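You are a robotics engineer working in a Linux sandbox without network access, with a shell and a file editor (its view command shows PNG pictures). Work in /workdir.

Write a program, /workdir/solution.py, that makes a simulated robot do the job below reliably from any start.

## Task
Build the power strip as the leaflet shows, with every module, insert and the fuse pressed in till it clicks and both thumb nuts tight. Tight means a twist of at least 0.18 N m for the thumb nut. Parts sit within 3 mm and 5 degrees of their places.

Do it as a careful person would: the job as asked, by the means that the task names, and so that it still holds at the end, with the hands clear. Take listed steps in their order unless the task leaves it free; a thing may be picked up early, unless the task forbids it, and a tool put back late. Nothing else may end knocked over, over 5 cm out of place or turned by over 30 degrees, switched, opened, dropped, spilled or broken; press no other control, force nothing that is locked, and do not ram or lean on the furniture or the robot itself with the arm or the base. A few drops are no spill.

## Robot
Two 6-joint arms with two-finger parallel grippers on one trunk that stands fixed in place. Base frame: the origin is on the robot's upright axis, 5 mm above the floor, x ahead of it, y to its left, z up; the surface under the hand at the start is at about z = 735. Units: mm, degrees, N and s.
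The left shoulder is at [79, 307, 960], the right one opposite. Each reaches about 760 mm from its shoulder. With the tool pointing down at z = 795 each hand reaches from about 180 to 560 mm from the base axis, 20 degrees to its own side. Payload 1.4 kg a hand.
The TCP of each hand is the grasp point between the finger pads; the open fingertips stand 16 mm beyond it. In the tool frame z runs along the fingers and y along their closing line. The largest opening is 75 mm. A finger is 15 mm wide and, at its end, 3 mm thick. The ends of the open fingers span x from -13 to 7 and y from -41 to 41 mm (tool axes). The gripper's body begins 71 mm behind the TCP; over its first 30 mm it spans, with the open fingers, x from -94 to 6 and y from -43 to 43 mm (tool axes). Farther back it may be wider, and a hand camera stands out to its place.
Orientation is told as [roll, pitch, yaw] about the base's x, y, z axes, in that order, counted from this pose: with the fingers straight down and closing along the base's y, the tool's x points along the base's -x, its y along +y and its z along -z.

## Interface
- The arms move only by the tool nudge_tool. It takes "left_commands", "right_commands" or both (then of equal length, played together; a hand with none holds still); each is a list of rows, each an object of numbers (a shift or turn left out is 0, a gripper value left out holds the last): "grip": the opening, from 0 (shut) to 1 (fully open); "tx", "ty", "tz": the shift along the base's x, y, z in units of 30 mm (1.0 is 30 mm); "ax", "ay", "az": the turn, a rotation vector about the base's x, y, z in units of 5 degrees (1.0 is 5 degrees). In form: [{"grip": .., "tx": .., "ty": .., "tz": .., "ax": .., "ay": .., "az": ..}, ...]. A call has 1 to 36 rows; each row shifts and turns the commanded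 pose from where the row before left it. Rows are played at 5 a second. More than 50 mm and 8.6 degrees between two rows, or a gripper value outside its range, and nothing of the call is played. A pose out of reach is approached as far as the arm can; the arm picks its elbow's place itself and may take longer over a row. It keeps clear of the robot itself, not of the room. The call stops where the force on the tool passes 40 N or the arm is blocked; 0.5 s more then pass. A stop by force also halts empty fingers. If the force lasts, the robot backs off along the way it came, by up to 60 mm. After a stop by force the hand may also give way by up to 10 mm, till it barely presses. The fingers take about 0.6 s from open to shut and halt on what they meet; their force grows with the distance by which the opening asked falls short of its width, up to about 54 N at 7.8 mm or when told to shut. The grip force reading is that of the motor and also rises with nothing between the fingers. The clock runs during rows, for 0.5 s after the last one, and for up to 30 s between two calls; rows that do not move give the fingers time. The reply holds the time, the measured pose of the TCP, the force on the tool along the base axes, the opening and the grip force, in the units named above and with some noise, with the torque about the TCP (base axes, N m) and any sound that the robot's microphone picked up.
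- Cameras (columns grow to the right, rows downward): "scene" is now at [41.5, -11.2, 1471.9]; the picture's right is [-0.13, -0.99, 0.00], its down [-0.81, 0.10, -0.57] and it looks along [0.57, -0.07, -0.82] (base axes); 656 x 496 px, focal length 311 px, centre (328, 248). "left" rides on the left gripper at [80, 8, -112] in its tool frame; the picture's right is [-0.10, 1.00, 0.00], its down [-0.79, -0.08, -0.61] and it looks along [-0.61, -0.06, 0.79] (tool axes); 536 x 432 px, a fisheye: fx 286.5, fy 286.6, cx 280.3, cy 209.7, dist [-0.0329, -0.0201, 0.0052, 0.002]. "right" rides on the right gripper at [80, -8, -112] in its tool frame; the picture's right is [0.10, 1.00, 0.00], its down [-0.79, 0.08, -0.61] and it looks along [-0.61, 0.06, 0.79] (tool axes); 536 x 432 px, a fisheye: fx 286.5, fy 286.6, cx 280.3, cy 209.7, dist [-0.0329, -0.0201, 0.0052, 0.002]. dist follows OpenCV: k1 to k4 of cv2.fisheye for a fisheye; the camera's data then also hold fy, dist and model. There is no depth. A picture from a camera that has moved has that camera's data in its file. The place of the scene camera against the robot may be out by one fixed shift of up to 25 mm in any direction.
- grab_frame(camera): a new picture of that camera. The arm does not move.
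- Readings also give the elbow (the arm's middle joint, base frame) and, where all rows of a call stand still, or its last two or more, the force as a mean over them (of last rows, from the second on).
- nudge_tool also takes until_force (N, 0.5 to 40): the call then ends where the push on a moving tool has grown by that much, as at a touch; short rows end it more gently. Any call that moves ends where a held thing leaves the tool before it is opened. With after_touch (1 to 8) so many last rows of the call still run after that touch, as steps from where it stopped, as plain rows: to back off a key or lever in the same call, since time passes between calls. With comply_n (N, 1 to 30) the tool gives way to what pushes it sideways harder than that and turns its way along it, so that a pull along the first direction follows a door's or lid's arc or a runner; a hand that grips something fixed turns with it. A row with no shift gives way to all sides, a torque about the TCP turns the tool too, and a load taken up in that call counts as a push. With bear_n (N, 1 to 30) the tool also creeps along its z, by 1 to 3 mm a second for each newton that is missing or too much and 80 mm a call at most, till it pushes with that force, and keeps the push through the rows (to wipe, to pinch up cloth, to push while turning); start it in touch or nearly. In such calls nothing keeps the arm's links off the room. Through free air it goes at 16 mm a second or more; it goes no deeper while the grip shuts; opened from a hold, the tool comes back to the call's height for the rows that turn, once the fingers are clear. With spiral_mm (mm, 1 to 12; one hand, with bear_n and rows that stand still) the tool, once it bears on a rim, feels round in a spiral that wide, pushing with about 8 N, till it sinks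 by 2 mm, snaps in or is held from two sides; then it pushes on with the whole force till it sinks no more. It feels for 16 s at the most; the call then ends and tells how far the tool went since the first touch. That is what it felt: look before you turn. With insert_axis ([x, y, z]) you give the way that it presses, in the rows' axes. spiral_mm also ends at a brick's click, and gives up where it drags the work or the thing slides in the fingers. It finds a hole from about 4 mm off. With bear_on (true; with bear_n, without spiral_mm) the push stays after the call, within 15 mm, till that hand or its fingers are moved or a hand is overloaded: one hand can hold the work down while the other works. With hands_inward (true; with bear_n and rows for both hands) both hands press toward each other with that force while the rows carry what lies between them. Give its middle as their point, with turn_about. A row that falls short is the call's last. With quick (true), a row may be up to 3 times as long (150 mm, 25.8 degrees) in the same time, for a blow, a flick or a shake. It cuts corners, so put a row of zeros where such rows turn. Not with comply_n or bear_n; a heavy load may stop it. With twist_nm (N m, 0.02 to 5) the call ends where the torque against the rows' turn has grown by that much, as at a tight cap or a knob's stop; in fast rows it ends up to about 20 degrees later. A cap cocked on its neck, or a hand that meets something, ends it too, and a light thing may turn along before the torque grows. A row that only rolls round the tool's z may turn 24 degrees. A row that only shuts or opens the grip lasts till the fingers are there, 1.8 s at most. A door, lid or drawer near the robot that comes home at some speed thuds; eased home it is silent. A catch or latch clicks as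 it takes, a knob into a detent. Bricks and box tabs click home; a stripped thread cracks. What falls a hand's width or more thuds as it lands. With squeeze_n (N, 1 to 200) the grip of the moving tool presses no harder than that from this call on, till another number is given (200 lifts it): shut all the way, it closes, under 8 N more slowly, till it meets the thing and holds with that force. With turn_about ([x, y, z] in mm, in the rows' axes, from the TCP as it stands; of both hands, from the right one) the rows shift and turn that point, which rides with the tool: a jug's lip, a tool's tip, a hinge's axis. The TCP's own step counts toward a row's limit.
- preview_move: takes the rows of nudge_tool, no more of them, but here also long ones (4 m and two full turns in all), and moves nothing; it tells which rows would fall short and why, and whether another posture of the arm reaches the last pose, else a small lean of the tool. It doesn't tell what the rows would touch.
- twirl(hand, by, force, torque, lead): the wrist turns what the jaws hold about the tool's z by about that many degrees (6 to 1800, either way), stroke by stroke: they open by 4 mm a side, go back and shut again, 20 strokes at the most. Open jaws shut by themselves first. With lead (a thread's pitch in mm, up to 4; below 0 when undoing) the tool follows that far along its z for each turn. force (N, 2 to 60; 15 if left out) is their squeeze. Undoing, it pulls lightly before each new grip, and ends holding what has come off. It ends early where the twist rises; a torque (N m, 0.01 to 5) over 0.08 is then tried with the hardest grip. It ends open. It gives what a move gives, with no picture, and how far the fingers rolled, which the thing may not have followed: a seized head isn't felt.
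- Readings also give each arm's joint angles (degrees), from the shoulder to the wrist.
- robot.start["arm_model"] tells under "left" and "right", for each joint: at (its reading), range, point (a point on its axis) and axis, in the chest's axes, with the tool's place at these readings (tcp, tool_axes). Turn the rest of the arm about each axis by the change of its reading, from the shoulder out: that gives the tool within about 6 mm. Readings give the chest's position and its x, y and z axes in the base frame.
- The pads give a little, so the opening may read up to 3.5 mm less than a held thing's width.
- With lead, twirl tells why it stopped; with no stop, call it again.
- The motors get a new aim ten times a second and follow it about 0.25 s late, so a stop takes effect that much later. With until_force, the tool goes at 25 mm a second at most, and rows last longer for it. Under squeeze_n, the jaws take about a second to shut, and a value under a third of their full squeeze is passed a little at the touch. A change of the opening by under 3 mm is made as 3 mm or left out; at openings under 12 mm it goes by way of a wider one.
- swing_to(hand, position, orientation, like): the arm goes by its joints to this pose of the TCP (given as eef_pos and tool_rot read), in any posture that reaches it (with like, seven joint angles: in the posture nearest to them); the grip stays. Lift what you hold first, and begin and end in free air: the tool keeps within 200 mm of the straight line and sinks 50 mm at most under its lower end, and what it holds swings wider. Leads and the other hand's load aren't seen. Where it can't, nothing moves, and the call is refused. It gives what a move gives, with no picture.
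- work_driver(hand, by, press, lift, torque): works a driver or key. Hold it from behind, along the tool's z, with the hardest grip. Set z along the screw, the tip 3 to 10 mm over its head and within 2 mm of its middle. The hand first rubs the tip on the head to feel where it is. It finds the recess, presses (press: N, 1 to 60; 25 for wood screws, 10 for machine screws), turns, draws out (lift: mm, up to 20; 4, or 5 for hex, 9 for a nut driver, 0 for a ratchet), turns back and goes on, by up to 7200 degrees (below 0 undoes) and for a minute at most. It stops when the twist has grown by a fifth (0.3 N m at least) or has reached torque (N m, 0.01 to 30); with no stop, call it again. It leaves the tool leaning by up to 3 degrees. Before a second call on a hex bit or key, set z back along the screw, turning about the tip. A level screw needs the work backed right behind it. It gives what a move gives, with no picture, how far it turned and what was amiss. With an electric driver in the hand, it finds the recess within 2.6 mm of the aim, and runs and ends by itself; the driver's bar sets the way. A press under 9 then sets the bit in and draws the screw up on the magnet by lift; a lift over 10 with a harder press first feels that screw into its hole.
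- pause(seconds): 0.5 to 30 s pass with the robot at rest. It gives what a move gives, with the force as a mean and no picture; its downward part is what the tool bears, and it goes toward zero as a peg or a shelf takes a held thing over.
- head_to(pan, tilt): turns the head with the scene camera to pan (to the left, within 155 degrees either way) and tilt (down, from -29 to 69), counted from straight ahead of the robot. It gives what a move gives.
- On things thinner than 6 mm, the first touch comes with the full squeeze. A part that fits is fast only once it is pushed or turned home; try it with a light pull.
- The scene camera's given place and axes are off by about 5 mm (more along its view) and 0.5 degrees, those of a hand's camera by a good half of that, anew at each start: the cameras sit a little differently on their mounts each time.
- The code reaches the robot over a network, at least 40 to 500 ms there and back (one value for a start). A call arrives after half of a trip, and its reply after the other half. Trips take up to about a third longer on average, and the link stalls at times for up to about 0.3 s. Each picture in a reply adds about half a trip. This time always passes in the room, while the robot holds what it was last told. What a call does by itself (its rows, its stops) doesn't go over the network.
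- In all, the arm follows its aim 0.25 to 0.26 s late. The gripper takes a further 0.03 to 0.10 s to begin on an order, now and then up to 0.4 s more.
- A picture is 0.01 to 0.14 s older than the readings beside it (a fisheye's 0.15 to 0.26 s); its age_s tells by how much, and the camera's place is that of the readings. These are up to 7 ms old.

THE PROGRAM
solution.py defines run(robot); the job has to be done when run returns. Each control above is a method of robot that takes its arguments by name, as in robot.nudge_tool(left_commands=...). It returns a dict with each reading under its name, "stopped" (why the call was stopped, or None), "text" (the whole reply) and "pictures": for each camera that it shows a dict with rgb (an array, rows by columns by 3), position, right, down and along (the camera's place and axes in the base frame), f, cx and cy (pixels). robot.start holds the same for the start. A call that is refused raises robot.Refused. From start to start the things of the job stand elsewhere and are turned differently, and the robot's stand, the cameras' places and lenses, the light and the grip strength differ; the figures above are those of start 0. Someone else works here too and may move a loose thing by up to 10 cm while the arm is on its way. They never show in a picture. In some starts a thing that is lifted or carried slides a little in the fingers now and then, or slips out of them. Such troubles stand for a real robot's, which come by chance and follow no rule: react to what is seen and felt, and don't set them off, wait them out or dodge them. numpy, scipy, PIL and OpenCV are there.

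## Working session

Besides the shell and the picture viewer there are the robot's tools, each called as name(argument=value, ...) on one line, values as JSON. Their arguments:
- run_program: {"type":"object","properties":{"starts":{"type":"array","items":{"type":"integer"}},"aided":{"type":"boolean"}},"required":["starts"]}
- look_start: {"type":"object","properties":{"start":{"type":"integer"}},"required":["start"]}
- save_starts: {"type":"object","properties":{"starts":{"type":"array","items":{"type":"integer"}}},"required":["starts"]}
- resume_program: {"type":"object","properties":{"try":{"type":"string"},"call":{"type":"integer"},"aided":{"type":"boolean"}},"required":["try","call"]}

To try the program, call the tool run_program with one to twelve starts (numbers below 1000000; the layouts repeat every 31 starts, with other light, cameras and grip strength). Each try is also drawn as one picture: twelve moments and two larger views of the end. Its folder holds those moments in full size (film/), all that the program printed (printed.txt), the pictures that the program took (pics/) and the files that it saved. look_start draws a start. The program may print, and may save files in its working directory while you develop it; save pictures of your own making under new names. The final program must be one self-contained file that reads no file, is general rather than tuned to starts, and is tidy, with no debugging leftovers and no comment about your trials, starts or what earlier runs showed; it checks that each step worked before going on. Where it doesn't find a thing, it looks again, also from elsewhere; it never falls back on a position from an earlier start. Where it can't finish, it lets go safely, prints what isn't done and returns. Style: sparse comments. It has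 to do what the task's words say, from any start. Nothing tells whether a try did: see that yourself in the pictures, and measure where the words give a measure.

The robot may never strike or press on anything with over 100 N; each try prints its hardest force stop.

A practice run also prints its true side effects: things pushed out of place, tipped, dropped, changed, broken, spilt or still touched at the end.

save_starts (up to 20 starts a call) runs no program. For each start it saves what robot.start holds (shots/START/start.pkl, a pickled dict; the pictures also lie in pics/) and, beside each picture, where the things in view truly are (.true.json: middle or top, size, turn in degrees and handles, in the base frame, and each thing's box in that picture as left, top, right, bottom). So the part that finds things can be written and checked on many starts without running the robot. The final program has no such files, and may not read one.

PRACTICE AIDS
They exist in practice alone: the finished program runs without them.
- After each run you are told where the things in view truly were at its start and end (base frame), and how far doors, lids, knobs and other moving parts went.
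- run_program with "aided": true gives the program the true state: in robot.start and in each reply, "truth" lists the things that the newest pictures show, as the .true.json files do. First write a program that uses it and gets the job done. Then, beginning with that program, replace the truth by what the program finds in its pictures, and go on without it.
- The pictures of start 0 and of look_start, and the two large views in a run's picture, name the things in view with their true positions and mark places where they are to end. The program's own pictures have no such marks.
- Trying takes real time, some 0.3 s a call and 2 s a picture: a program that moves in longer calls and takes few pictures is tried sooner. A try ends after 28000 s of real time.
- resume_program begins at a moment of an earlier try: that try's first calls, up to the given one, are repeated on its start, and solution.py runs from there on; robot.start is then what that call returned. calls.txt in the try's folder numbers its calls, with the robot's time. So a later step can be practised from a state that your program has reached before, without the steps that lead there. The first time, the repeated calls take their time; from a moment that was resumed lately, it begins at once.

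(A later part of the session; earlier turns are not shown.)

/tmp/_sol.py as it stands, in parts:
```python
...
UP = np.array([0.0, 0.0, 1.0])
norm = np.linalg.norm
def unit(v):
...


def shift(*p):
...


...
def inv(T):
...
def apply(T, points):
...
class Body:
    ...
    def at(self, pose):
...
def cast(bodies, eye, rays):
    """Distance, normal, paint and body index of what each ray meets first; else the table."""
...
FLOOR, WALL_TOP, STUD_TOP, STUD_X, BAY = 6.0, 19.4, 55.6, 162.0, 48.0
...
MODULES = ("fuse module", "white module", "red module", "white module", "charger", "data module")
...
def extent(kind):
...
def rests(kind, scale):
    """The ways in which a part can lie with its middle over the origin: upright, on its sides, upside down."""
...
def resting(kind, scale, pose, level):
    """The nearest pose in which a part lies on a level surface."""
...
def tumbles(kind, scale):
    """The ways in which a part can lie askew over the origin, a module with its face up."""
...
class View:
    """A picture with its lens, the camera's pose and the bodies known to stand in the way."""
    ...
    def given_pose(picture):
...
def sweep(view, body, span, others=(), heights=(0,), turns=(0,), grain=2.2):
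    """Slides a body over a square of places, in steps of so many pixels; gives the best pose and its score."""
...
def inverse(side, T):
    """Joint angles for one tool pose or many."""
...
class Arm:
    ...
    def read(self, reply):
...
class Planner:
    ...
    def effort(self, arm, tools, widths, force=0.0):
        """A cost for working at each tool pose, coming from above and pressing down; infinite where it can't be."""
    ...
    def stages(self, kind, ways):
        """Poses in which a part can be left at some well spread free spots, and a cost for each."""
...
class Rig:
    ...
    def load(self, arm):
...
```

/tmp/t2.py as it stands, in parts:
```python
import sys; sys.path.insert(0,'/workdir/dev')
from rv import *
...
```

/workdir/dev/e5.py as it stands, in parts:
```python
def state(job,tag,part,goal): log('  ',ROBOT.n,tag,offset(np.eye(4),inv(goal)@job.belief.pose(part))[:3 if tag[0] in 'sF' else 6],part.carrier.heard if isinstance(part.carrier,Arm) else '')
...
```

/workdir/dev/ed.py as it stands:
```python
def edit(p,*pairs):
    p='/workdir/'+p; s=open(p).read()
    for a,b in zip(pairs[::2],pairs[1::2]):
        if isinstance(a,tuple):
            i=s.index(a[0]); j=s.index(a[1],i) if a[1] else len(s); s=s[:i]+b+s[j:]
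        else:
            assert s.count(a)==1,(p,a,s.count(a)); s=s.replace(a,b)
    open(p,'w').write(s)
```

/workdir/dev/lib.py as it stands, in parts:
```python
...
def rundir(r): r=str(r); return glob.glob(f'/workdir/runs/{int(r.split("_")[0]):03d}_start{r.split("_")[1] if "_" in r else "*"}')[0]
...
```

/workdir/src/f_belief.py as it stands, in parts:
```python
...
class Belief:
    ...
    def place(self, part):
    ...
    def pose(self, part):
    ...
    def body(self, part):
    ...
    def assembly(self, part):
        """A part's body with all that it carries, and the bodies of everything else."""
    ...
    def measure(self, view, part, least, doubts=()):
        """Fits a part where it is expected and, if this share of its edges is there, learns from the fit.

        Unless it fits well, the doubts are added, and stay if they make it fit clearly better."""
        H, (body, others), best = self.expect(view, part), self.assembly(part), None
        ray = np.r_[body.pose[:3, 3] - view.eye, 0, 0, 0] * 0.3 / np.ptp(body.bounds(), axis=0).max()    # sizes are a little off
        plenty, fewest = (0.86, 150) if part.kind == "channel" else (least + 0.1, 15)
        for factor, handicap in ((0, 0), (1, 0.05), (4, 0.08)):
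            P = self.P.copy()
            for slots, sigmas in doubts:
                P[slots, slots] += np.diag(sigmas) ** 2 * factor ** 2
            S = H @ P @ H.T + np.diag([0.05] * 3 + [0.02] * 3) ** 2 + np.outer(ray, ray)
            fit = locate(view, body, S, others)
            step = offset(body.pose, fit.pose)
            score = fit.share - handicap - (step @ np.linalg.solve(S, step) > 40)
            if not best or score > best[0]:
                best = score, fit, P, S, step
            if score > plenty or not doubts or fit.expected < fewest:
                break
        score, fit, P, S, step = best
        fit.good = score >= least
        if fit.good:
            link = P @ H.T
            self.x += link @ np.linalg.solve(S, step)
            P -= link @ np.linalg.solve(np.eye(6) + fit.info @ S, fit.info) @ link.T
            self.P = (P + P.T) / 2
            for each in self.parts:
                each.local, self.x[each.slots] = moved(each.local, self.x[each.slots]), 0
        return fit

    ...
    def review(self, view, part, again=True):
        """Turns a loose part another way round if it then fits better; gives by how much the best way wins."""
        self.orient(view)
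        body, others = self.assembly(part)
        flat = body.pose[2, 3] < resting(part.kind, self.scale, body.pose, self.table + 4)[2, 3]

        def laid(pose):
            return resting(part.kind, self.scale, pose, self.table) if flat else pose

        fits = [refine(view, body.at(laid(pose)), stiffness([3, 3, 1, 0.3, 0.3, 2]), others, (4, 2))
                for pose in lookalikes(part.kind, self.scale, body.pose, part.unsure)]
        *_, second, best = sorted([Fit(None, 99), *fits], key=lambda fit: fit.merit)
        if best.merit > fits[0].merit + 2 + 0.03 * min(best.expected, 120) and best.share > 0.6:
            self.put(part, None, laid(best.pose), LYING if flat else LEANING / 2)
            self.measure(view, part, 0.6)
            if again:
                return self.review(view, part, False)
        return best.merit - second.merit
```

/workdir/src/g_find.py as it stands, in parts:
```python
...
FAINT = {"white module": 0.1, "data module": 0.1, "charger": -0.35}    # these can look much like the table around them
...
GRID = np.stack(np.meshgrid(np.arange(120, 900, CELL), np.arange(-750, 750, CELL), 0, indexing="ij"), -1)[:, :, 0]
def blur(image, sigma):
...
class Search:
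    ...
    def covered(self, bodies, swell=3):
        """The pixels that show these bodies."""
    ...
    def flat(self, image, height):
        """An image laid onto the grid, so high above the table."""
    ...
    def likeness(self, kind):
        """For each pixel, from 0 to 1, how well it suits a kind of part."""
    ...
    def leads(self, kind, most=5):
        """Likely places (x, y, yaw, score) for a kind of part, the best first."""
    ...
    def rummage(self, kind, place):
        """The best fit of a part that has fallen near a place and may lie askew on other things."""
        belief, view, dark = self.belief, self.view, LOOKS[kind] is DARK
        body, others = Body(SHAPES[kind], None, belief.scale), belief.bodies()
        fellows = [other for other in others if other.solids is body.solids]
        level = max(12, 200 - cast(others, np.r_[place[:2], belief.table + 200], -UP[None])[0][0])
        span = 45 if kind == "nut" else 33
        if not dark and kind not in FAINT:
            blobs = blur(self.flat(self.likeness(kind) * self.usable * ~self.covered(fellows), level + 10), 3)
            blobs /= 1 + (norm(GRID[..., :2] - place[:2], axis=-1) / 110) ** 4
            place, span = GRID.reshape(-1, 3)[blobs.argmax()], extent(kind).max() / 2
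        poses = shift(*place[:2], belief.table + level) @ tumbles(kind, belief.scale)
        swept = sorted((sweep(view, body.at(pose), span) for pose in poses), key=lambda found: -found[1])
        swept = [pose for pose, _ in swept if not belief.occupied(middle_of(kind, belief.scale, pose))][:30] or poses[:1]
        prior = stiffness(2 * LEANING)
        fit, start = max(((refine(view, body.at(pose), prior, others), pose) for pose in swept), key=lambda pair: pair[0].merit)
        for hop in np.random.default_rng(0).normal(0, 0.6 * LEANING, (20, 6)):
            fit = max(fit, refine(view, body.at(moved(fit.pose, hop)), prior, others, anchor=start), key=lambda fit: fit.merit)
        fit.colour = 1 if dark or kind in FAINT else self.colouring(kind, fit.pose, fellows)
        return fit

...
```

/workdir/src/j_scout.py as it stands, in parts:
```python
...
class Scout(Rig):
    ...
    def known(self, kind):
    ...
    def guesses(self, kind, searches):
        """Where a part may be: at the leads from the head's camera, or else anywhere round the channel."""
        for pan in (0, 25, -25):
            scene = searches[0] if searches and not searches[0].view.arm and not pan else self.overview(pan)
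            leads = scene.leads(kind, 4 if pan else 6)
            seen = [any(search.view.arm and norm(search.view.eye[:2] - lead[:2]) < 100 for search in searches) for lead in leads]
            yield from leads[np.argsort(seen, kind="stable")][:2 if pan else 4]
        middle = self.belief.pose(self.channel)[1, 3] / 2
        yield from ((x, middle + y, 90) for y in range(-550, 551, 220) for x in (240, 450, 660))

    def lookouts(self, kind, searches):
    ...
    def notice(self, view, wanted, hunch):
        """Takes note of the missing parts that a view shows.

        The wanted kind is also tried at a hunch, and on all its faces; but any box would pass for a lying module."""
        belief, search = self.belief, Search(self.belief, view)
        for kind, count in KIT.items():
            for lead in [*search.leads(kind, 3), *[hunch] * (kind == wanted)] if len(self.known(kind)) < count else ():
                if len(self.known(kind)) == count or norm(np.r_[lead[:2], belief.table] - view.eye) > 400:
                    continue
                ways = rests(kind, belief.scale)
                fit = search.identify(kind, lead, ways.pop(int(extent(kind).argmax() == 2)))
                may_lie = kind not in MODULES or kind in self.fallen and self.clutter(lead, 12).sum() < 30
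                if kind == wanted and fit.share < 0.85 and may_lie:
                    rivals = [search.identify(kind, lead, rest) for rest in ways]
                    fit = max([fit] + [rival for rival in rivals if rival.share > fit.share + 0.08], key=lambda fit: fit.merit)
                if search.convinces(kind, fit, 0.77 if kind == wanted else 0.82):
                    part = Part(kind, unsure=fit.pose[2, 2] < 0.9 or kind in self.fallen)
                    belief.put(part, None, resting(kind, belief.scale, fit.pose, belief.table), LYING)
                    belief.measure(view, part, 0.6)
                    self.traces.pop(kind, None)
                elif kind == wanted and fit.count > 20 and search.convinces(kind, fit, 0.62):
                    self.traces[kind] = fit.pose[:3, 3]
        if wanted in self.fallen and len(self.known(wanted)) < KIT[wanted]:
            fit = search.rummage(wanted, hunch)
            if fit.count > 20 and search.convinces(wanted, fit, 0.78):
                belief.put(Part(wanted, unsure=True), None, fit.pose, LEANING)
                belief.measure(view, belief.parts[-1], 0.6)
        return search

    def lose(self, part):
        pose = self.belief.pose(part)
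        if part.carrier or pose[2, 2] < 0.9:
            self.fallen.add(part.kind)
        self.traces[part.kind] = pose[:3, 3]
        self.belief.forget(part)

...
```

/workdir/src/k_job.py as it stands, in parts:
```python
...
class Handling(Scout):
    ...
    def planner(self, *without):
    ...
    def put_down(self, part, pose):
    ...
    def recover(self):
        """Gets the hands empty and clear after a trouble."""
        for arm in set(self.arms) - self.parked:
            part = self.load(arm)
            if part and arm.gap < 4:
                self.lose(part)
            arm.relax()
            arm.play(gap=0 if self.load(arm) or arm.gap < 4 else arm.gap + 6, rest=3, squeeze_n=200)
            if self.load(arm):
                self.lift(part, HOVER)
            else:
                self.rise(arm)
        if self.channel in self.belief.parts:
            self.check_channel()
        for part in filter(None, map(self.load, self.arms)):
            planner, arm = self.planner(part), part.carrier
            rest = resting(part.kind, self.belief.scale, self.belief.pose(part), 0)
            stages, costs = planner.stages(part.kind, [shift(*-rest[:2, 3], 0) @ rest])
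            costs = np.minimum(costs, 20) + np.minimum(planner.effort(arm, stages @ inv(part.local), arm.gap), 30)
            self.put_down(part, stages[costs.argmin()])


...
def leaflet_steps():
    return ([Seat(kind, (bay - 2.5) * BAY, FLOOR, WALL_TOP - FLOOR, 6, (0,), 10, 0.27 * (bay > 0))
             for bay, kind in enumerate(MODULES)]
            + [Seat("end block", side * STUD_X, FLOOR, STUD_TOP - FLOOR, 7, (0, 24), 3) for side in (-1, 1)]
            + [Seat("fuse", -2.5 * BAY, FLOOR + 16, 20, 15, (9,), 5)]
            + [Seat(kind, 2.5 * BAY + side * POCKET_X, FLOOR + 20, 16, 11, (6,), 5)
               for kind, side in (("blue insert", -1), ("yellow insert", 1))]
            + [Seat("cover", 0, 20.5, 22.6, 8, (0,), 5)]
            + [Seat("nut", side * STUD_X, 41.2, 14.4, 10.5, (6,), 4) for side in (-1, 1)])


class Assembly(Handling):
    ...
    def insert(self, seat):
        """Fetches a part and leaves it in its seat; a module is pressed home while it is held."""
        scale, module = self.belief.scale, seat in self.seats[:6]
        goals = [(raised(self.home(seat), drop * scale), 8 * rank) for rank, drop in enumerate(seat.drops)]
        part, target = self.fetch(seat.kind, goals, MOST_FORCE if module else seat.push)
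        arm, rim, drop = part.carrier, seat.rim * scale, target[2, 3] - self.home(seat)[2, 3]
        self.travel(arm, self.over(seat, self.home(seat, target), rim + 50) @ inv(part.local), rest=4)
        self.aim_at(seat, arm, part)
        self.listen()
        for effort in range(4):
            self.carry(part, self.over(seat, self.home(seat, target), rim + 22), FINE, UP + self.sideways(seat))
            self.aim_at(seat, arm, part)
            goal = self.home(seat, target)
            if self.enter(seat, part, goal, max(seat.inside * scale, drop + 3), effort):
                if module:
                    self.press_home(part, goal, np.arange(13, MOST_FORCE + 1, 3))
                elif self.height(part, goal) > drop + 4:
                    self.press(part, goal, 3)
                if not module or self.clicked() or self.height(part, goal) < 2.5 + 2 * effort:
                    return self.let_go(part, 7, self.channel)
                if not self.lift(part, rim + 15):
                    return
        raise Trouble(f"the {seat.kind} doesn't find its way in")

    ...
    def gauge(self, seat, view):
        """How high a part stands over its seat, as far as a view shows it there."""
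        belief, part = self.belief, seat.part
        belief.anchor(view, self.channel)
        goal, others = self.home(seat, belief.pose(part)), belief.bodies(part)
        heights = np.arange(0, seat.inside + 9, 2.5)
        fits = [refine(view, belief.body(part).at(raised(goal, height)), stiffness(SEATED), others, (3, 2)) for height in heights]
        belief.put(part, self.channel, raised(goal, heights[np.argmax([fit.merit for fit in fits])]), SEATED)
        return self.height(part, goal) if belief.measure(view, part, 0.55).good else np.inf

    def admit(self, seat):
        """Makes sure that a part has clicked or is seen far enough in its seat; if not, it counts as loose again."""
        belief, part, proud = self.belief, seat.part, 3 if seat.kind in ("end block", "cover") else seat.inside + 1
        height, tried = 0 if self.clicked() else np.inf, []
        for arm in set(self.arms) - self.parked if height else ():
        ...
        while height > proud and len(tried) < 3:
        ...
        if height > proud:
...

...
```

View /tmp/a.png

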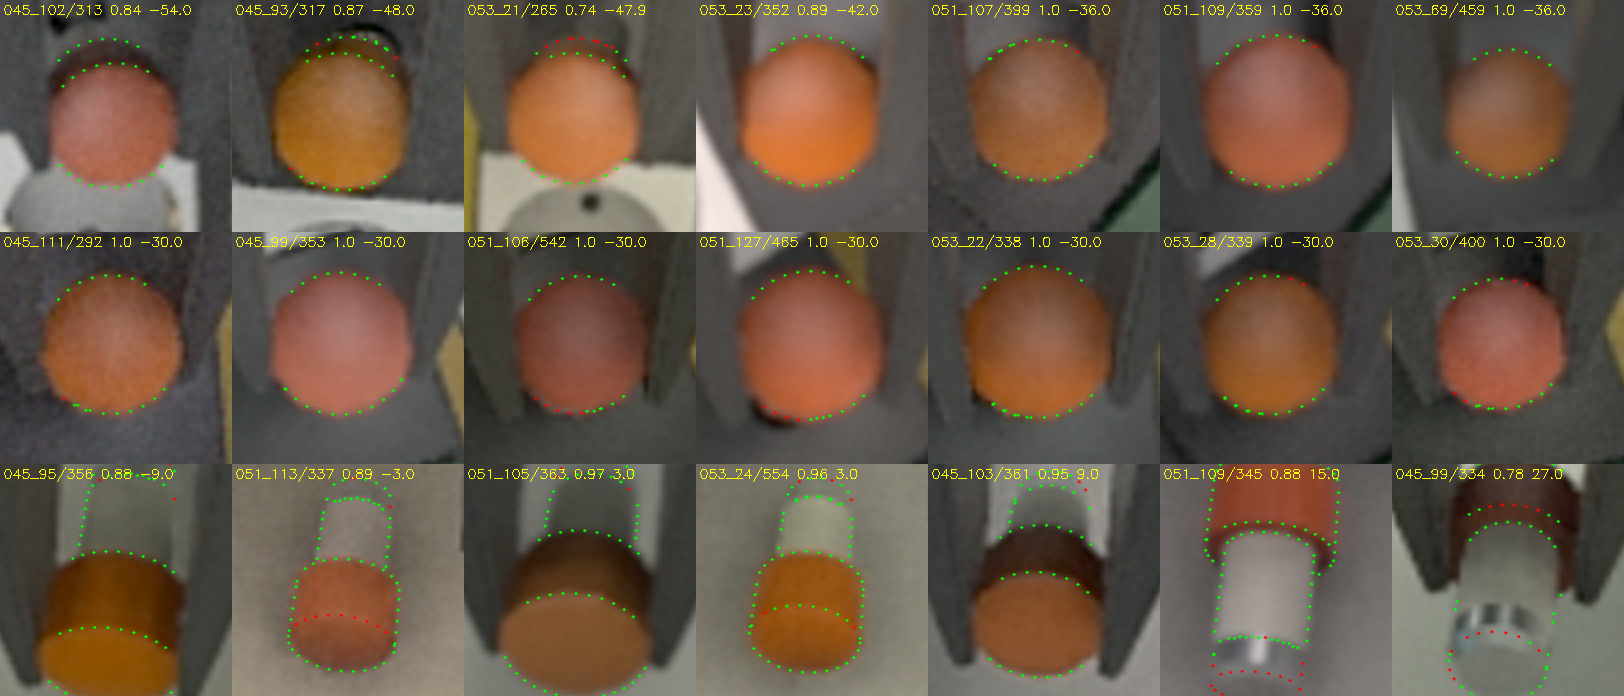

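```bash
cd /workdir && export OMP_NUM_THREADS=1; cat > /tmp/e.py <<'EOF'
import sys; sys.path.insert(0,'/workdir/dev')
from ed import edit
edit('src/g_find.py',
('        level = max(12, 200 - cast(others','        swept = sorted((sweep(view, body.at(pose), span) for'),
'''        eye, ray, span = np.r_[place[:2], belief.table + 70], -UP, 45 if kind == "nut" else 33
        if not dark and kind not in FAINT:
            blobs = blur(self.flat(self.likeness(kind) * self.usable * ~self.covered(fellows), 30), 3)
            blobs /= 1 + (norm(GRID[..., :2] - place[:2], axis=-1) / 110) ** 4
            eye, span = view.eye, extent(kind).max() / 2
            ray = unit(GRID.reshape(-1, 3)[blobs.argmax()] + (belief.table + 30) * UP - eye)
        level = np.clip(eye[2] + ray[2] * cast(others, eye, ray[None])[0][0], belief.table + 12, belief.table + 50)
        poses = shift(*(eye + ray * (level + 10 - eye[2]) / ray[2])[:2], level) @ tumbles(kind, belief.scale)
''')
edit('src/j_scout.py',
'''        """Where a part may be: at the leads from the head's camera, or else anywhere round the channel."""''',
'''        """Where a part may be: at the leads from the head's camera, on the long parts if it fell, or else anywhere."""''',
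'''            yield from leads[np.argsort(seen, kind="stable")][:2 if pan else 4]
''','''            yield from leads[np.argsort(seen, kind="stable")][:2 if pan else 4]
            for part in (self.channel, *self.known("cover")) if kind in self.fallen and not pan else ():
                yield from (np.r_[apply(self.belief.pose(part), [x, 0, 0])[:2], 90] for x in range(-150, 151, 75))
''',
'''                belief.measure(view, belief.parts[-1], 0.6)
        return search''','''                belief.measure(view, belief.parts[-1], 0.6)
            elif 0.5 < fit.colour < 1:
                self.traces[wanted] = fit.pose[:3, 3]
        return search''',
'''        if part.carrier or pose[2, 2] < 0.9:''','''        if part.carrier or pose[2, 2] < 0.9 or pose[2, 3] > self.belief.table + 4:''')
edit('src/f_belief.py',
'''            if score > plenty or not doubts or fit.expected < fewest:
''','''            end_on = part.carrier is view.arm and fit.expected < 25    # so few edges would fit almost any tilt
            if score > plenty - 0.25 * end_on or not doubts or fit.expected < fewest:
''')
edit('src/k_job.py',
'WALL_TOP - FLOOR, 6, (0,)','WALL_TOP - FLOOR, 7.3, (0,)',
'FLOOR + 16, 20, 15, (9,), 5)','FLOOR + 16, 20, 12, (9,), 7)',
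'FLOOR + 20, 16, 11, (6,), 5)','FLOOR + 20, 16, 8, (6,), 5)',
'41.2, 14.4, 10.5, (6,)','41.2, 14.4, 9.5, (6,)',
'max(seat.inside * scale, drop + 3), effort)','max(seat.inside * scale * (1 + effort / 15), drop * 1.125), effort)',
'np.arange(0, seat.inside + 9, 2.5)','np.arange(0, seat.inside + 11, 2.5)',
'else seat.inside + 1','else seat.rim - 3.5')
EOF
python3 /tmp/e.py; python3 /tmp/t2.py | grep -v 'channel fit'; python3 /tmp/t.py 348 351 | grep -v 'channel fit'; (python3 dev/rm.py 0 'red|block|insert|^fuse$' > /tmp/r0.txt &  python3 dev/rm.py 1 'red|block|insert|^fuse$' > /tmp/r1.txt; wait); cat /tmp/r0.txt /tmp/r1.txt
```

```text
384 [ 444.3  -360.53  745.66] True share 0.94 n 25 col 0.89 [ 493.47 -200.42  781.43] 3s
392 [ 446.61 -142.45  742.94] False share 0.48 n 20 col -0.03 [519.21 -97.19 772.19] 3s
394 [ 659.17 -144.3   740.46] False share 0.00 n 0 col 0.15 [ 677.02 -113.44  791.66] 2s
457 [ 444.2  -361.11  745.09] True share 0.96 n 26 col 0.87 [ 492.5  -201.97  784.54] 3s
465 [ 446.34 -142.82  742.32] False share 0.52 n 19 col -0.02 [ 520.71 -100.27  770.34] 3s
467 [ 660.08 -144.02  741.34] False share 0.00 n 0 col 0.13 [ 677.06 -113.68  791.66] 2s
[ 498.54 -180.53  755.93] 733.4871937806363 1.022218891095692
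348 True share 0.88 n 58 col 0.94 [ 492.52 -202.1   783.09] 3s
351 True share 0.89 n 58 col 0.96 [ 492.79 -201.91  785.51] 3s
33 168 blue insert False share 0.86 n 52 col 0.25 err [-8.  9.  6.] tilt 121 90 h 15 from trace 45 6s
37 117 end block True share 0.96 n 80 col 0.79 err [ 0.  1. -3.] tilt 2 180 h 14 from trace 47 8s
46 177 fuse False share 0.79 n 40 col 0.80 err [ 4. -1.  1.] tilt 89 81 h 16 from trace 40 3s
33 171 blue insert True share 0.83 n 45 col 0.93 err [4. 1. 0.] tilt 81 90 h 15 from trace 45 6s
37 119 end block True share 0.88 n 98 col 0.81 err [-1.  0.  3.] tilt 8 180 h 14 from trace 47 9s
46 179 fuse True share 0.84 n 40 col 0.98 err [ 2. -1. -4.] tilt 78 81 h 16 from trace 40 3s
```

```bash
cd /workdir && export OMP_NUM_THREADS=1; cat runs/058_start161/printed.txt; L=$(ls runs/058_start161/pics | grep -E '^(29|3[0-7])._[lr].*png' | cut -c1-3); echo $L; python3 dev/pp.py 58_161 1 110,90,430,370 $(echo $L | cut -d' ' -f1-15)
```

```text
white module: the left arm stopped short: stopped in row 6 (left hand): the held thing left the tool; the commanded pose is now the measured one
data module: something is in the way of the data module
data module: the data module lies otherwise than planned
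data module: the data module lies otherwise than planned
data module: the data module lies otherwise than planned
data module: the data module lies otherwise than planned
end block: the end block isn't where it should be
The power strip is built.
291 304 314 326 333 335 346 356 366 376
```

View /tmp/a.png

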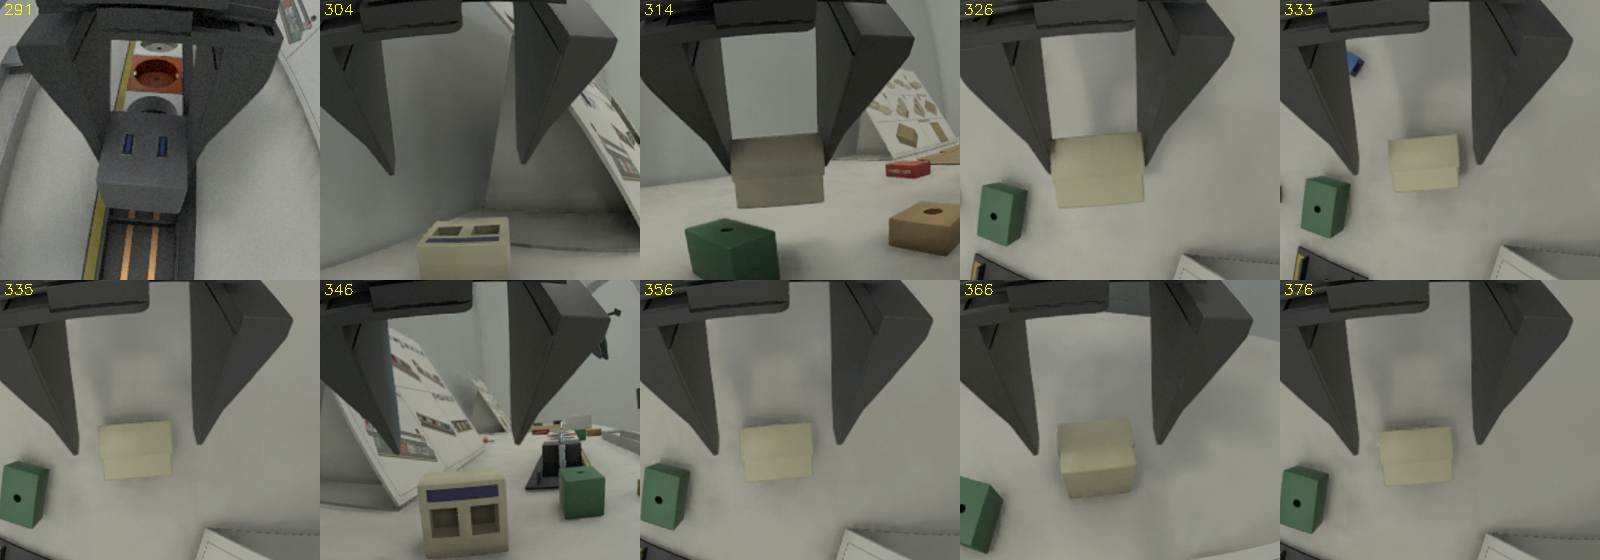

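```bash
cd /workdir && export OMP_NUM_THREADS=1; cat > /tmp/t3.py <<'EOF'
import sys; sys.path.insert(0,'/workdir/dev')
from rv import *
job=state('59_155/312'); B=job.belief
for n in (304,314,326,333,335,346):
    f=glob.glob(f'{rundir("58_161")}/pics/{n}_*.json')[0]; arm=job.arms['right' in f]; T=View.given_pose(json.load(open(f)))@inv(B.mounts[arm]); print(n,arm.name,T[:3,3],T[:3,2],T[:3,0],inverse(arm.side,T))
EOF
python3 /tmp/t3.py; python3 - <<'EOF'
import glob
for r,ns in (('161',(304,333)),):
    L=open(f'/workdir/runs/058_start{r}/calls.txt').read().splitlines(); P=sorted(int(f.split('/')[-1].split('_')[0]) for f in glob.glob(f'/workdir/runs/058_start{r}/pics/*.png')); P=[p for p in P if p>0]
    G=[i for i,l in enumerate(L) if 'grab' in l]
    print(' | '.join(L[G[P.index(ns[0])]:G[P.index(ns[1])]+1])); print([p for p in P if ns[0]<=p<=ns[1]])
EOF
cat src/h_plan.py
```

```text
304 left [693.84 309.74 814.74] [ 0.51 -0.61 -0.6 ] [-0.41  0.44 -0.8 ] [ 9.26 80.79 20.94 44.17 43.43 43.49]
314 left [ 373.58 -261.    807.67] [ 0.7  -0.39 -0.6 ] [-0.53  0.29 -0.8 ] [-66.49  65.43  55.86  12.11 -28.76 -25.08]
326 left [534.29 298.95 814.17] [-0.01 -0.56 -0.83] [ 0.39 -0.77  0.51] [ 15.31  61.62  61.41  67.91  32.42 -94.05]
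333 left [534.93 298.01 819.8 ] [-0.   -0.58 -0.82] [ 0.39 -0.76  0.53] [ 15.47  61.24  61.44  68.27  33.59 -93.88]
335 left [532.07 301.87 811.34] [ 0.15 -0.56 -0.82] [ 0.29 -0.77  0.57] [ 16.43  53.48  78.95  48.36  35.15 -93.12]
346 left [526.53 303.54 802.92] [ 0.22 -0.77 -0.6 ] [-0.23  0.56 -0.79] [13.58 50.76 80.03 46.22 52.76 82.44]
264 589.8 s grab_frame | 265 592.5 s nudge_tool | 266 594.7 s nudge_tool | 267 597.1 s nudge_tool | 268 599.5 s nudge_tool | 269 601.1 s nudge_tool | 270 604.1 s nudge_tool | 271 612.1 s nudge_tool | 272 615.9 s nudge_tool | 273 616.0 s grab_frame | 274 618.3 s nudge_tool | 275 620.5 s nudge_tool | 276 622.7 s nudge_tool | 277 623.9 s nudge_tool | 278 625.1 s nudge_tool | 279 627.7 s nudge_tool | 280 634.6 s nudge_tool | 281 635.4 s swing_to | 282 636.5 s head_to | 283 636.5 s grab_frame | 284 641.0 s nudge_tool | 285 641.1 s grab_frame | 286 643.9 s nudge_tool | 287 646.1 s nudge_tool | 288 647.5 s nudge_tool | 289 648.7 s nudge_tool | 290 650.3 s nudge_tool | 291 652.9 s nudge_tool | 292 653.0 s grab_frame
[304, 314, 324, 326, 333]
# ---------------------------------------------------------------- planning of grasps and regrasps

HOVER = 45.0        # height from which a hand looks and comes straight down
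SPARE = 16.0        # by how much the open fingers are wider than what they take
PEEP = 30.0         # the least opening through which a hand's camera looks
BITE = 4.5          # how far the fingertips reach past the point that they hold
MOST_FORCE = 28.0
GRIP_HEIGHT = {"end block": 22, "blue insert": 21, "yellow insert": 21, "fuse": 26.5, "nut": 9.5, "cover": 10}


def grasps(kind, scale):
    """Tool poses in the part's frame, with the width between the fingers and a cost for holding it badly."""
    size, height = extent(kind) * scale, GRIP_HEIGHT.get(kind, 28.3) * scale
    pads, tips = [(0, 16 - BITE, 0), (3.5, 12.5, 0.6), (-2.5, 12.5, 0.6)], [(5, 14, 1.5), (-4, 14, 1.5)]
    if size[1] > 30:
        pads, tips = pads[:1], [(0, 22, 1.5), (7, 24, 3), (-6, 24, 3)]
    ways = [(shift(0, 0, height), size[1], 0, pads), (shift(0, 0, size[2] / 2) @ turn(0, 90), size[2], 2, pads + tips)]
    if kind == "cover":
        ways = [(shift(x, 0, height), size[1], 0, [*pads, (0, 15, 1)]) for x in np.linspace(-1, 1, 5) * (STUD_X * scale - 76)]
    elif kind not in ROUND:
        ways.append((shift(0, 0, height) @ turn(2, 90), size[0], 0.5, pads))
        ways += [(shift(0, 0, height - 4) @ turn(2, 90 * i), size[1 - i], 0.5, tips) for i in (0, 1)]
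    found = [(frame @ turn(2, flip) @ turn(1, tilt) @ DOWN @ shift(-x, 0, -z), width, cost + extra)
             for frame, width, cost, spots in ways for x, z, extra in spots for flip in (0, 180) for tilt in range(-180, 180, 6)]
    holds, widths, costs = (np.array(column) for column in zip(*found))
    blind = (kind == "cover") & (holds[:, 0, 3] * holds[:, 1, 1] > -55)     # the camera has neither end near it
    return holds, widths, costs + 6 * blind


def hand_points():
    """Points on the hand's skin for shut fingers; for each, which way it moves as they open."""
    points = []
    for z in (16, 13, 9, 5, 0, -5, -11, -18, -26, -34, -42, -50, -63):
        back, thick = np.interp(z, (-50, -33, 16), (-94, -54, -6)), np.interp(z, (-50, -9, 16), (30, 7, 2.5))
        for side in (-1, 1):
            points += [(x, side * (thick + SPARE / 2), z, side) for x in np.linspace(back, 7, 3 + int((7 - back) / 25))]
            points += [(x, side * y, z, side) for x in (back, 7) for y in (0, thick / 2 + SPARE / 4)]
    points += [(x, y, -63, 0) for x in (-94, -60, -26, 7) for y in (-40, -13, 13, 40)]
    points += [(x, y, z, 0) for x, z in ((86, -106), (99, -120), (86, -134), (45, -118)) for y in (-20, 20)]
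    points += [(-44 + r * np.cos(a), r * np.sin(a), z, 0) for r, z in ((45, -90), (32, -125), (50, -166), (45, -210))
               for a in np.arange(8) * np.pi / 4]
    return np.array(points)


HAND = hand_points()


def skin(tools, widths):
    points = HAND[:, :3] @ tools[:, :3, :3].transpose(0, 2, 1) + tools[:, None, :3, 3]
    return points + (np.reshape(widths, (-1, 1)) / 2 * HAND[:, 3])[..., None] * tools[:, None, :3, 1]


def off_trunk(points):
    """How far a set of points keeps off the beam and the arms' bases."""
    x, y, z = np.moveaxis(points, -1, 0)
    beam, base = norm(np.maximum([x - 150, np.abs(y) - 408], 0), axis=0), np.hypot(x - 60, np.abs(y) - 300) - 63
    return np.minimum(np.maximum(beam, z - 895), np.maximum(base, z - 1050)).min(-1)


class Relief:
    """The heights of all that stands on the table, swollen by several margins."""
    CORNER, CELLS, CELL, MARGINS = np.array([-100, -900]), (550, 900), 2.0, (1, 4, 8, 14)
    BARE, VOID, CLUTTER = -99, -20, 48

    def __init__(self, table, ground, lumps):
        """The ground holds heights on the grid. Each lump is a set of points whose hull reaches down to the table."""
        warp = np.c_[np.eye(2) * CELL, (GRID[0, 0, :2] - self.CORNER)[::-1]] / self.CELL
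        ground = cv2.warpAffine(ground, warp, self.CELLS[::-1], flags=cv2.INTER_NEAREST, borderValue=self.VOID)
        self.table, heights = table, np.zeros(self.CELLS, np.float32)
        beam = np.array([(x, y, 890) for x in (-100, 146) for y in (-405, 405)])
        bases = [shoulder(side) + 60 * turn(2, np.arange(0, 360, 30))[:, :3, 0] + 90 * UP for side in (-1, 1)]
        for lump in sorted([beam, *bases, *lumps], key=lambda points: points[:, 2].max()):
            hull = cv2.convexHull(((lump[:, :2] - self.CORNER) / self.CELL * 16)[:, ::-1].astype(np.int32))
            cv2.fillConvexPoly(heights, hull, float(lump[:, 2].max()), shift=4)
        heights = np.maximum(heights, ground + np.float32(table))
        discs = [cv2.getStructuringElement(cv2.MORPH_ELLIPSE, (int(m / self.CELL) * 2 + 1,) * 2) for m in self.MARGINS]
        self.maps = np.stack([cv2.dilate(heights, disc) + m for disc, m in zip(discs, self.MARGINS)], -1)
        self.room = cv2.distanceTransform((heights < table + self.BARE + 1).astype(np.uint8), cv2.DIST_L2, 5) * self.CELL

    def cell(self, points):
        index = np.clip(np.round((points[..., :2] - self.CORNER) / self.CELL).astype(int), 0, np.array(self.CELLS) - 1)
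        return index[..., 0], index[..., 1]

    def clearance(self, tools, points):
        """How high a set of points that rides with the tool stays over everything, at each tool pose."""
        points = points @ tools[:, :3, :3].transpose(0, 2, 1) + tools[:, None, :3, 3]
        return (points[..., 2] - np.maximum(self.maps[self.cell(points)][..., -1], self.table + 30)).min(1)

    def crowding(self, tools, widths):
        """A cost for how near the hand comes to things at each tool pose; infinite where it would touch."""
        points = skin(tools, widths)
        broken, tip = (points[..., 2:] < self.maps[self.cell(points)]).sum(-1), HAND[:, 2] > -30
        over = points[..., 2] - self.table
        cost = np.array([0, 0.05, 0.3, 1.2, np.inf])[broken[:, tip].max(1)]
        cost += np.array([0, 0.7, 3, np.inf, np.inf])[broken[:, ~tip].max(1)]
        return cost + pinch(over[:, tip].min(1), 1.2, 3) / 3 + pinch(over[:, ~tip].min(1), 5, 15)


def alike(tools, tool):
    """Which of some tool poses are turned much as another."""
    return np.einsum("...ab,ab->...", tools[..., :3, :3], tool[:3, :3]) > 2.97


def pinch(room, least, ample):
    """A cost that grows as some room shrinks from ample to the least that will do."""
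    return np.where(room < least, np.inf, 3 * np.clip((ample - room) / (ample - least), 0, 1) ** 2)


def swung(channel, stud, pull):
    """The channel's pose when the stud at this x has been pulled so far towards the robot, about the other stud."""
    spin = np.degrees(pull / 2 / stud) * -np.sign(channel[0, 1])
    return channel @ shift(-stud, 0, 0) @ turn(2, spin) @ shift(stud, 0, 0)


@dataclass
class Move:
    arm: Arm
    grasp: np.ndarray    # the tool's pose in the part's frame
    width: float
    skew: float
    target: np.ndarray   # where the part goes
    final: bool
    cost: float


class Planner:
    def __init__(self, belief, arms, relief):
        self.belief, self.arms, self.relief = belief, arms, relief

    def effort(self, arm, tools, widths, force=0.0):
        """A cost for working at each tool pose, coming from above and pressing down; infinite where it can't be."""
        q, above = (inverse(arm.side, raised(tools, height)) for height in (0, HOVER))
        lean = np.degrees(np.arccos(np.clip(-tools[:, 2, 2], -1, 1)))
        cost = (lean / 45) ** 2 + (q[:, 4] / 70) ** 2 + (q[:, 5] / 200) ** 2 + pinch(q[:, 2], 0, 70)
        cost += pinch(room_of(q), 1, 12) / 2 + pinch(room_of(above), -1, 4) / 3
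        widths = np.broadcast_to(widths, len(cost))
        for i in np.array_split(np.flatnonzero(cost < np.inf), 1 + len(cost) // 2000):
            cost[i] += self.relief.crowding(tools[i], widths[i])
            i = i[cost[i] < np.inf]
            read = self.belief.readings(arm, q[i], rounds=2)
            cost[i] += pinch(room_of(read), 2.5, 12) / 2 + pinch(room_of(read + above[i] - q[i]), -2, 4) / 3
            cost[i] += pinch(off_trunk(skin(frames(arm.side, read)[-1], np.maximum(widths[i], PEEP - SPARE))) - arm.berth, 0, 12)
            if force:   # fitting a part wants a steep view and an arm that isn't stretched
                cost[i] += pinch(room_of(read + strain(arm.side, q[i], 12 * UP, -force * UP)), -1, 4)
                cost[i] += pinch(-tools[i, 2, :3] @ unit([-0.56, 0, 1]), -0.1, 0.95) * 1.5 + pinch(read[:, 2], 24, 55)
                cost[i] *= 1.4
        return cost

    def chart(self, poses, holds, widths, force=0.0):
        """The effort for each pose of a part, each arm and each grasp."""
        costs = np.full((len(poses), len(self.arms), len(holds)), np.inf, np.float32)
        ups = np.array(poses)[:, 2, :3]
        slopes = np.abs(ups @ holds[:, :3, 1].T)
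        i, j = np.nonzero((slopes < 0.6) & (ups @ holds[:, :3, 2].T < -0.42))
        for k, arm in enumerate(self.arms):
            costs[i, k, j] = self.effort(arm, np.array(poses)[i] @ holds[j], widths[j], force)
        return costs + 3 * pinch(-slopes, -0.6, -0.1)[:, None].astype(np.float32)

    def first_move(self, part, goals, force, banned):
        """The first of the moves that best take a part to a goal, by way of free spots if need be.

        Each goal is a pose with a cost."""
        kind, scale, pose = part.kind, self.belief.scale, self.belief.pose(part)
        holds, widths, flaws = grasps(kind, scale)
        targets = np.concatenate([goal @ twins(kind) for goal, _ in goals])
        to_go, finals = np.repeat([cost for _, cost in goals], len(twins(kind))), len(targets)
        places, toll = self.chart(targets, holds, widths, force), flaws + 5
        if places.min() == np.inf:
            raise Trouble(f"no hand can bring the {kind} to its place")

        def best(skew=0):
            """With a skew the fingers close askew, which only does for moving the part as it lies."""
            askew = moved(pose, np.r_[0, 0, 0, skew * UP], middle_of(kind, scale, pose))
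            spins = inv(pose) @ askew @ twins(kind)[:None if kind in ROUND else 1]
            picks = self.chart(pose @ spins, holds, widths + abs(skew) / 3)
            for arm, tool in banned:
                picks[:, self.arms.index(arm)] += 8 * alike(pose @ spins[:, None] @ holds, tool)
            barred = (np.arange(len(targets)) < finals) | (targets[:, 2, 2] - pose[2, 2] > 0.5)
            onward = places + np.where(barred & bool(skew), np.inf, to_go)[:, None, None]
            total = picks + toll + onward.min(0) + abs(skew) / 2
            spin, arm, hold = np.unravel_index(total.argmin(), total.shape)
            target = onward[:, arm, hold].argmin()
            return Move(self.arms[arm], spins[spin] @ holds[hold], widths[hold] + abs(skew) / 3, abs(skew),
                        targets[target] @ inv(spins[spin]), target < finals, total.min())

        moves = [best()]
        if moves[0].cost > 11:
            lean = angle(pose[2, :3], UP)
            ways = [rest for rest in rests(kind, scale)
                    if lean > 135 or min(angle(rest[2, :3], up) for up in (UP, pose[2, :3])) < 45]
            stages, risk = self.stages(kind, ways)
            staged = self.chart(stages, holds, widths)
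            targets, places, to_go = np.r_[targets, stages], np.r_[places, staged], np.r_[to_go, np.full(len(stages), np.inf)]
            for _ in range(4):
                left = (staged + toll + (places + to_go[:, None, None]).min(0)).min((1, 2)).reshape(-1, len(YAWS))
                free = (kind in ROUND) & (np.abs(stages[::len(YAWS), 2, 2:3]) > 0.9)
                to_go[finals:] = np.where(free, left.min(1, keepdims=True), left).ravel() + risk
            moves = [best(skew) for skew in (0, -12, 12, -24, 24)[:1 if kind == "cover" else None]]
        return min(moves, key=lambda move: move.cost)

    def best_pull(self, channel):
        """Which stud to pull towards the robot, and how far, so that the bays come into easy reach where there is room."""
        scale, pulls = self.belief.scale, np.r_[0, 20:91:10]
        holds, widths, flaws = grasps("charger", scale)
        bays = shift(np.outer(np.linspace(-STUD_X, STUD_X, 8), [scale, 0, 0]) + FLOOR * UP)
        sides = np.array([(x * scale, y * scale, 0) for x in range(-184, 185, 4) for y in (-38, 38)])
        options = []
        for stud in (-STUD_X * scale, STUD_X * scale):
            poses = [swung(channel, stud, pull) for pull in pulls]
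            efforts = [self.chart(pose @ bays, holds[flaws == 0], widths[flaws == 0], MOST_FORCE).min((1, 2)) for pose in poses]
            room = np.array([self.relief.room[self.relief.cell(apply(pose, sides))] for pose in poses])
            crowding = np.minimum(pinch(np.minimum.accumulate(room), 5, 28), 15)
            costs = np.clip(efforts, 1.5, 50).sum(1) + 2 * (crowding - crowding[0]).max(1) + pulls / 50 + 4 * (pulls > 0)
            options.append((costs.min(), stud, pulls[costs.argmin()]))
        return min(options)[1:]

    def stages(self, kind, ways):
        """Poses in which a part can be left at some well spread free spots, and a cost for each."""
        places = np.array(list(itertools.product(range(200, 640, 10), range(-450, 450, 10))), float)
        merit = 3 * np.minimum(self.relief.room[self.relief.cell(places)], 60) - 0.1 * norm(places - [380, 0], axis=1)
        spots, apart = [], np.full(len(places), 150.0)
        for _ in range(12):
            spots.append(places[(merit + apart).argmax()])
            apart = np.minimum(apart, norm(places - spots[-1], axis=1))
        stages = np.concatenate([shift(*spot, self.belief.table) @ YAWS @ rest for rest in ways for spot in spots])
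        length, width, height = extent(kind) * self.belief.scale
        spine = np.array([(x, 0, height / 2, 1) for x in np.linspace(-1, 1, 9) * (length - width) / 2])
        room = self.relief.room[self.relief.cell(spine @ stages.transpose(0, 2, 1))].min(1) - np.hypot(width, height) / 2
        return stages, pinch(room, 6, 45) + (kind == "fuse") * stages[:, 2, 2] * 4
```

```bash
cd /workdir && export OMP_NUM_THREADS=1; cat > /tmp/e.py <<'EOF'
import sys; sys.path.insert(0,'/workdir/dev')
from ed import edit
edit('src/k_job.py',
('            rest = resting(part.kind, self.belief.scale, self.belief.pose(part), 0)','            self.put_down(part, stages[costs.argmin()])'),
'''            stages, costs = planner.stages(part.kind, rests(part.kind, self.belief.scale))
            costs = np.minimum(costs, 20) + np.minimum(planner.effort(arm, stages @ inv(part.local), arm.gap), 60)
            costs += (3 if part.kind == "fuse" else 12) * (1 - stages[:, 2, 2]) ** 2
''')
edit('src/f_belief.py',
'''        body, others = self.assembly(part)
        flat = body''','''        body, others = self.assembly(part)
        if part.kind in MODULES and not part.unsure and body.pose[:3, 2] @ unit(view.eye - body.pose[:3, 3]) < 0.3:
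            return 0    # all sides but its face look alike
        flat = body''')
EOF
python3 /tmp/e.py && dev/go.sh - 15 && cat dev/sum.sh
```

```text
#!/bin/bash
for d in /workdir/runs/$1_*; do echo "$(basename $d) snaps $(grep -c "'snap'" $d/log.txt) wring $(grep -c 'wring.*True' $d/log.txt) troubles $(grep -c TROUBLE $d/log.txt) $(grep ^END $d/log.txt)"; done
```

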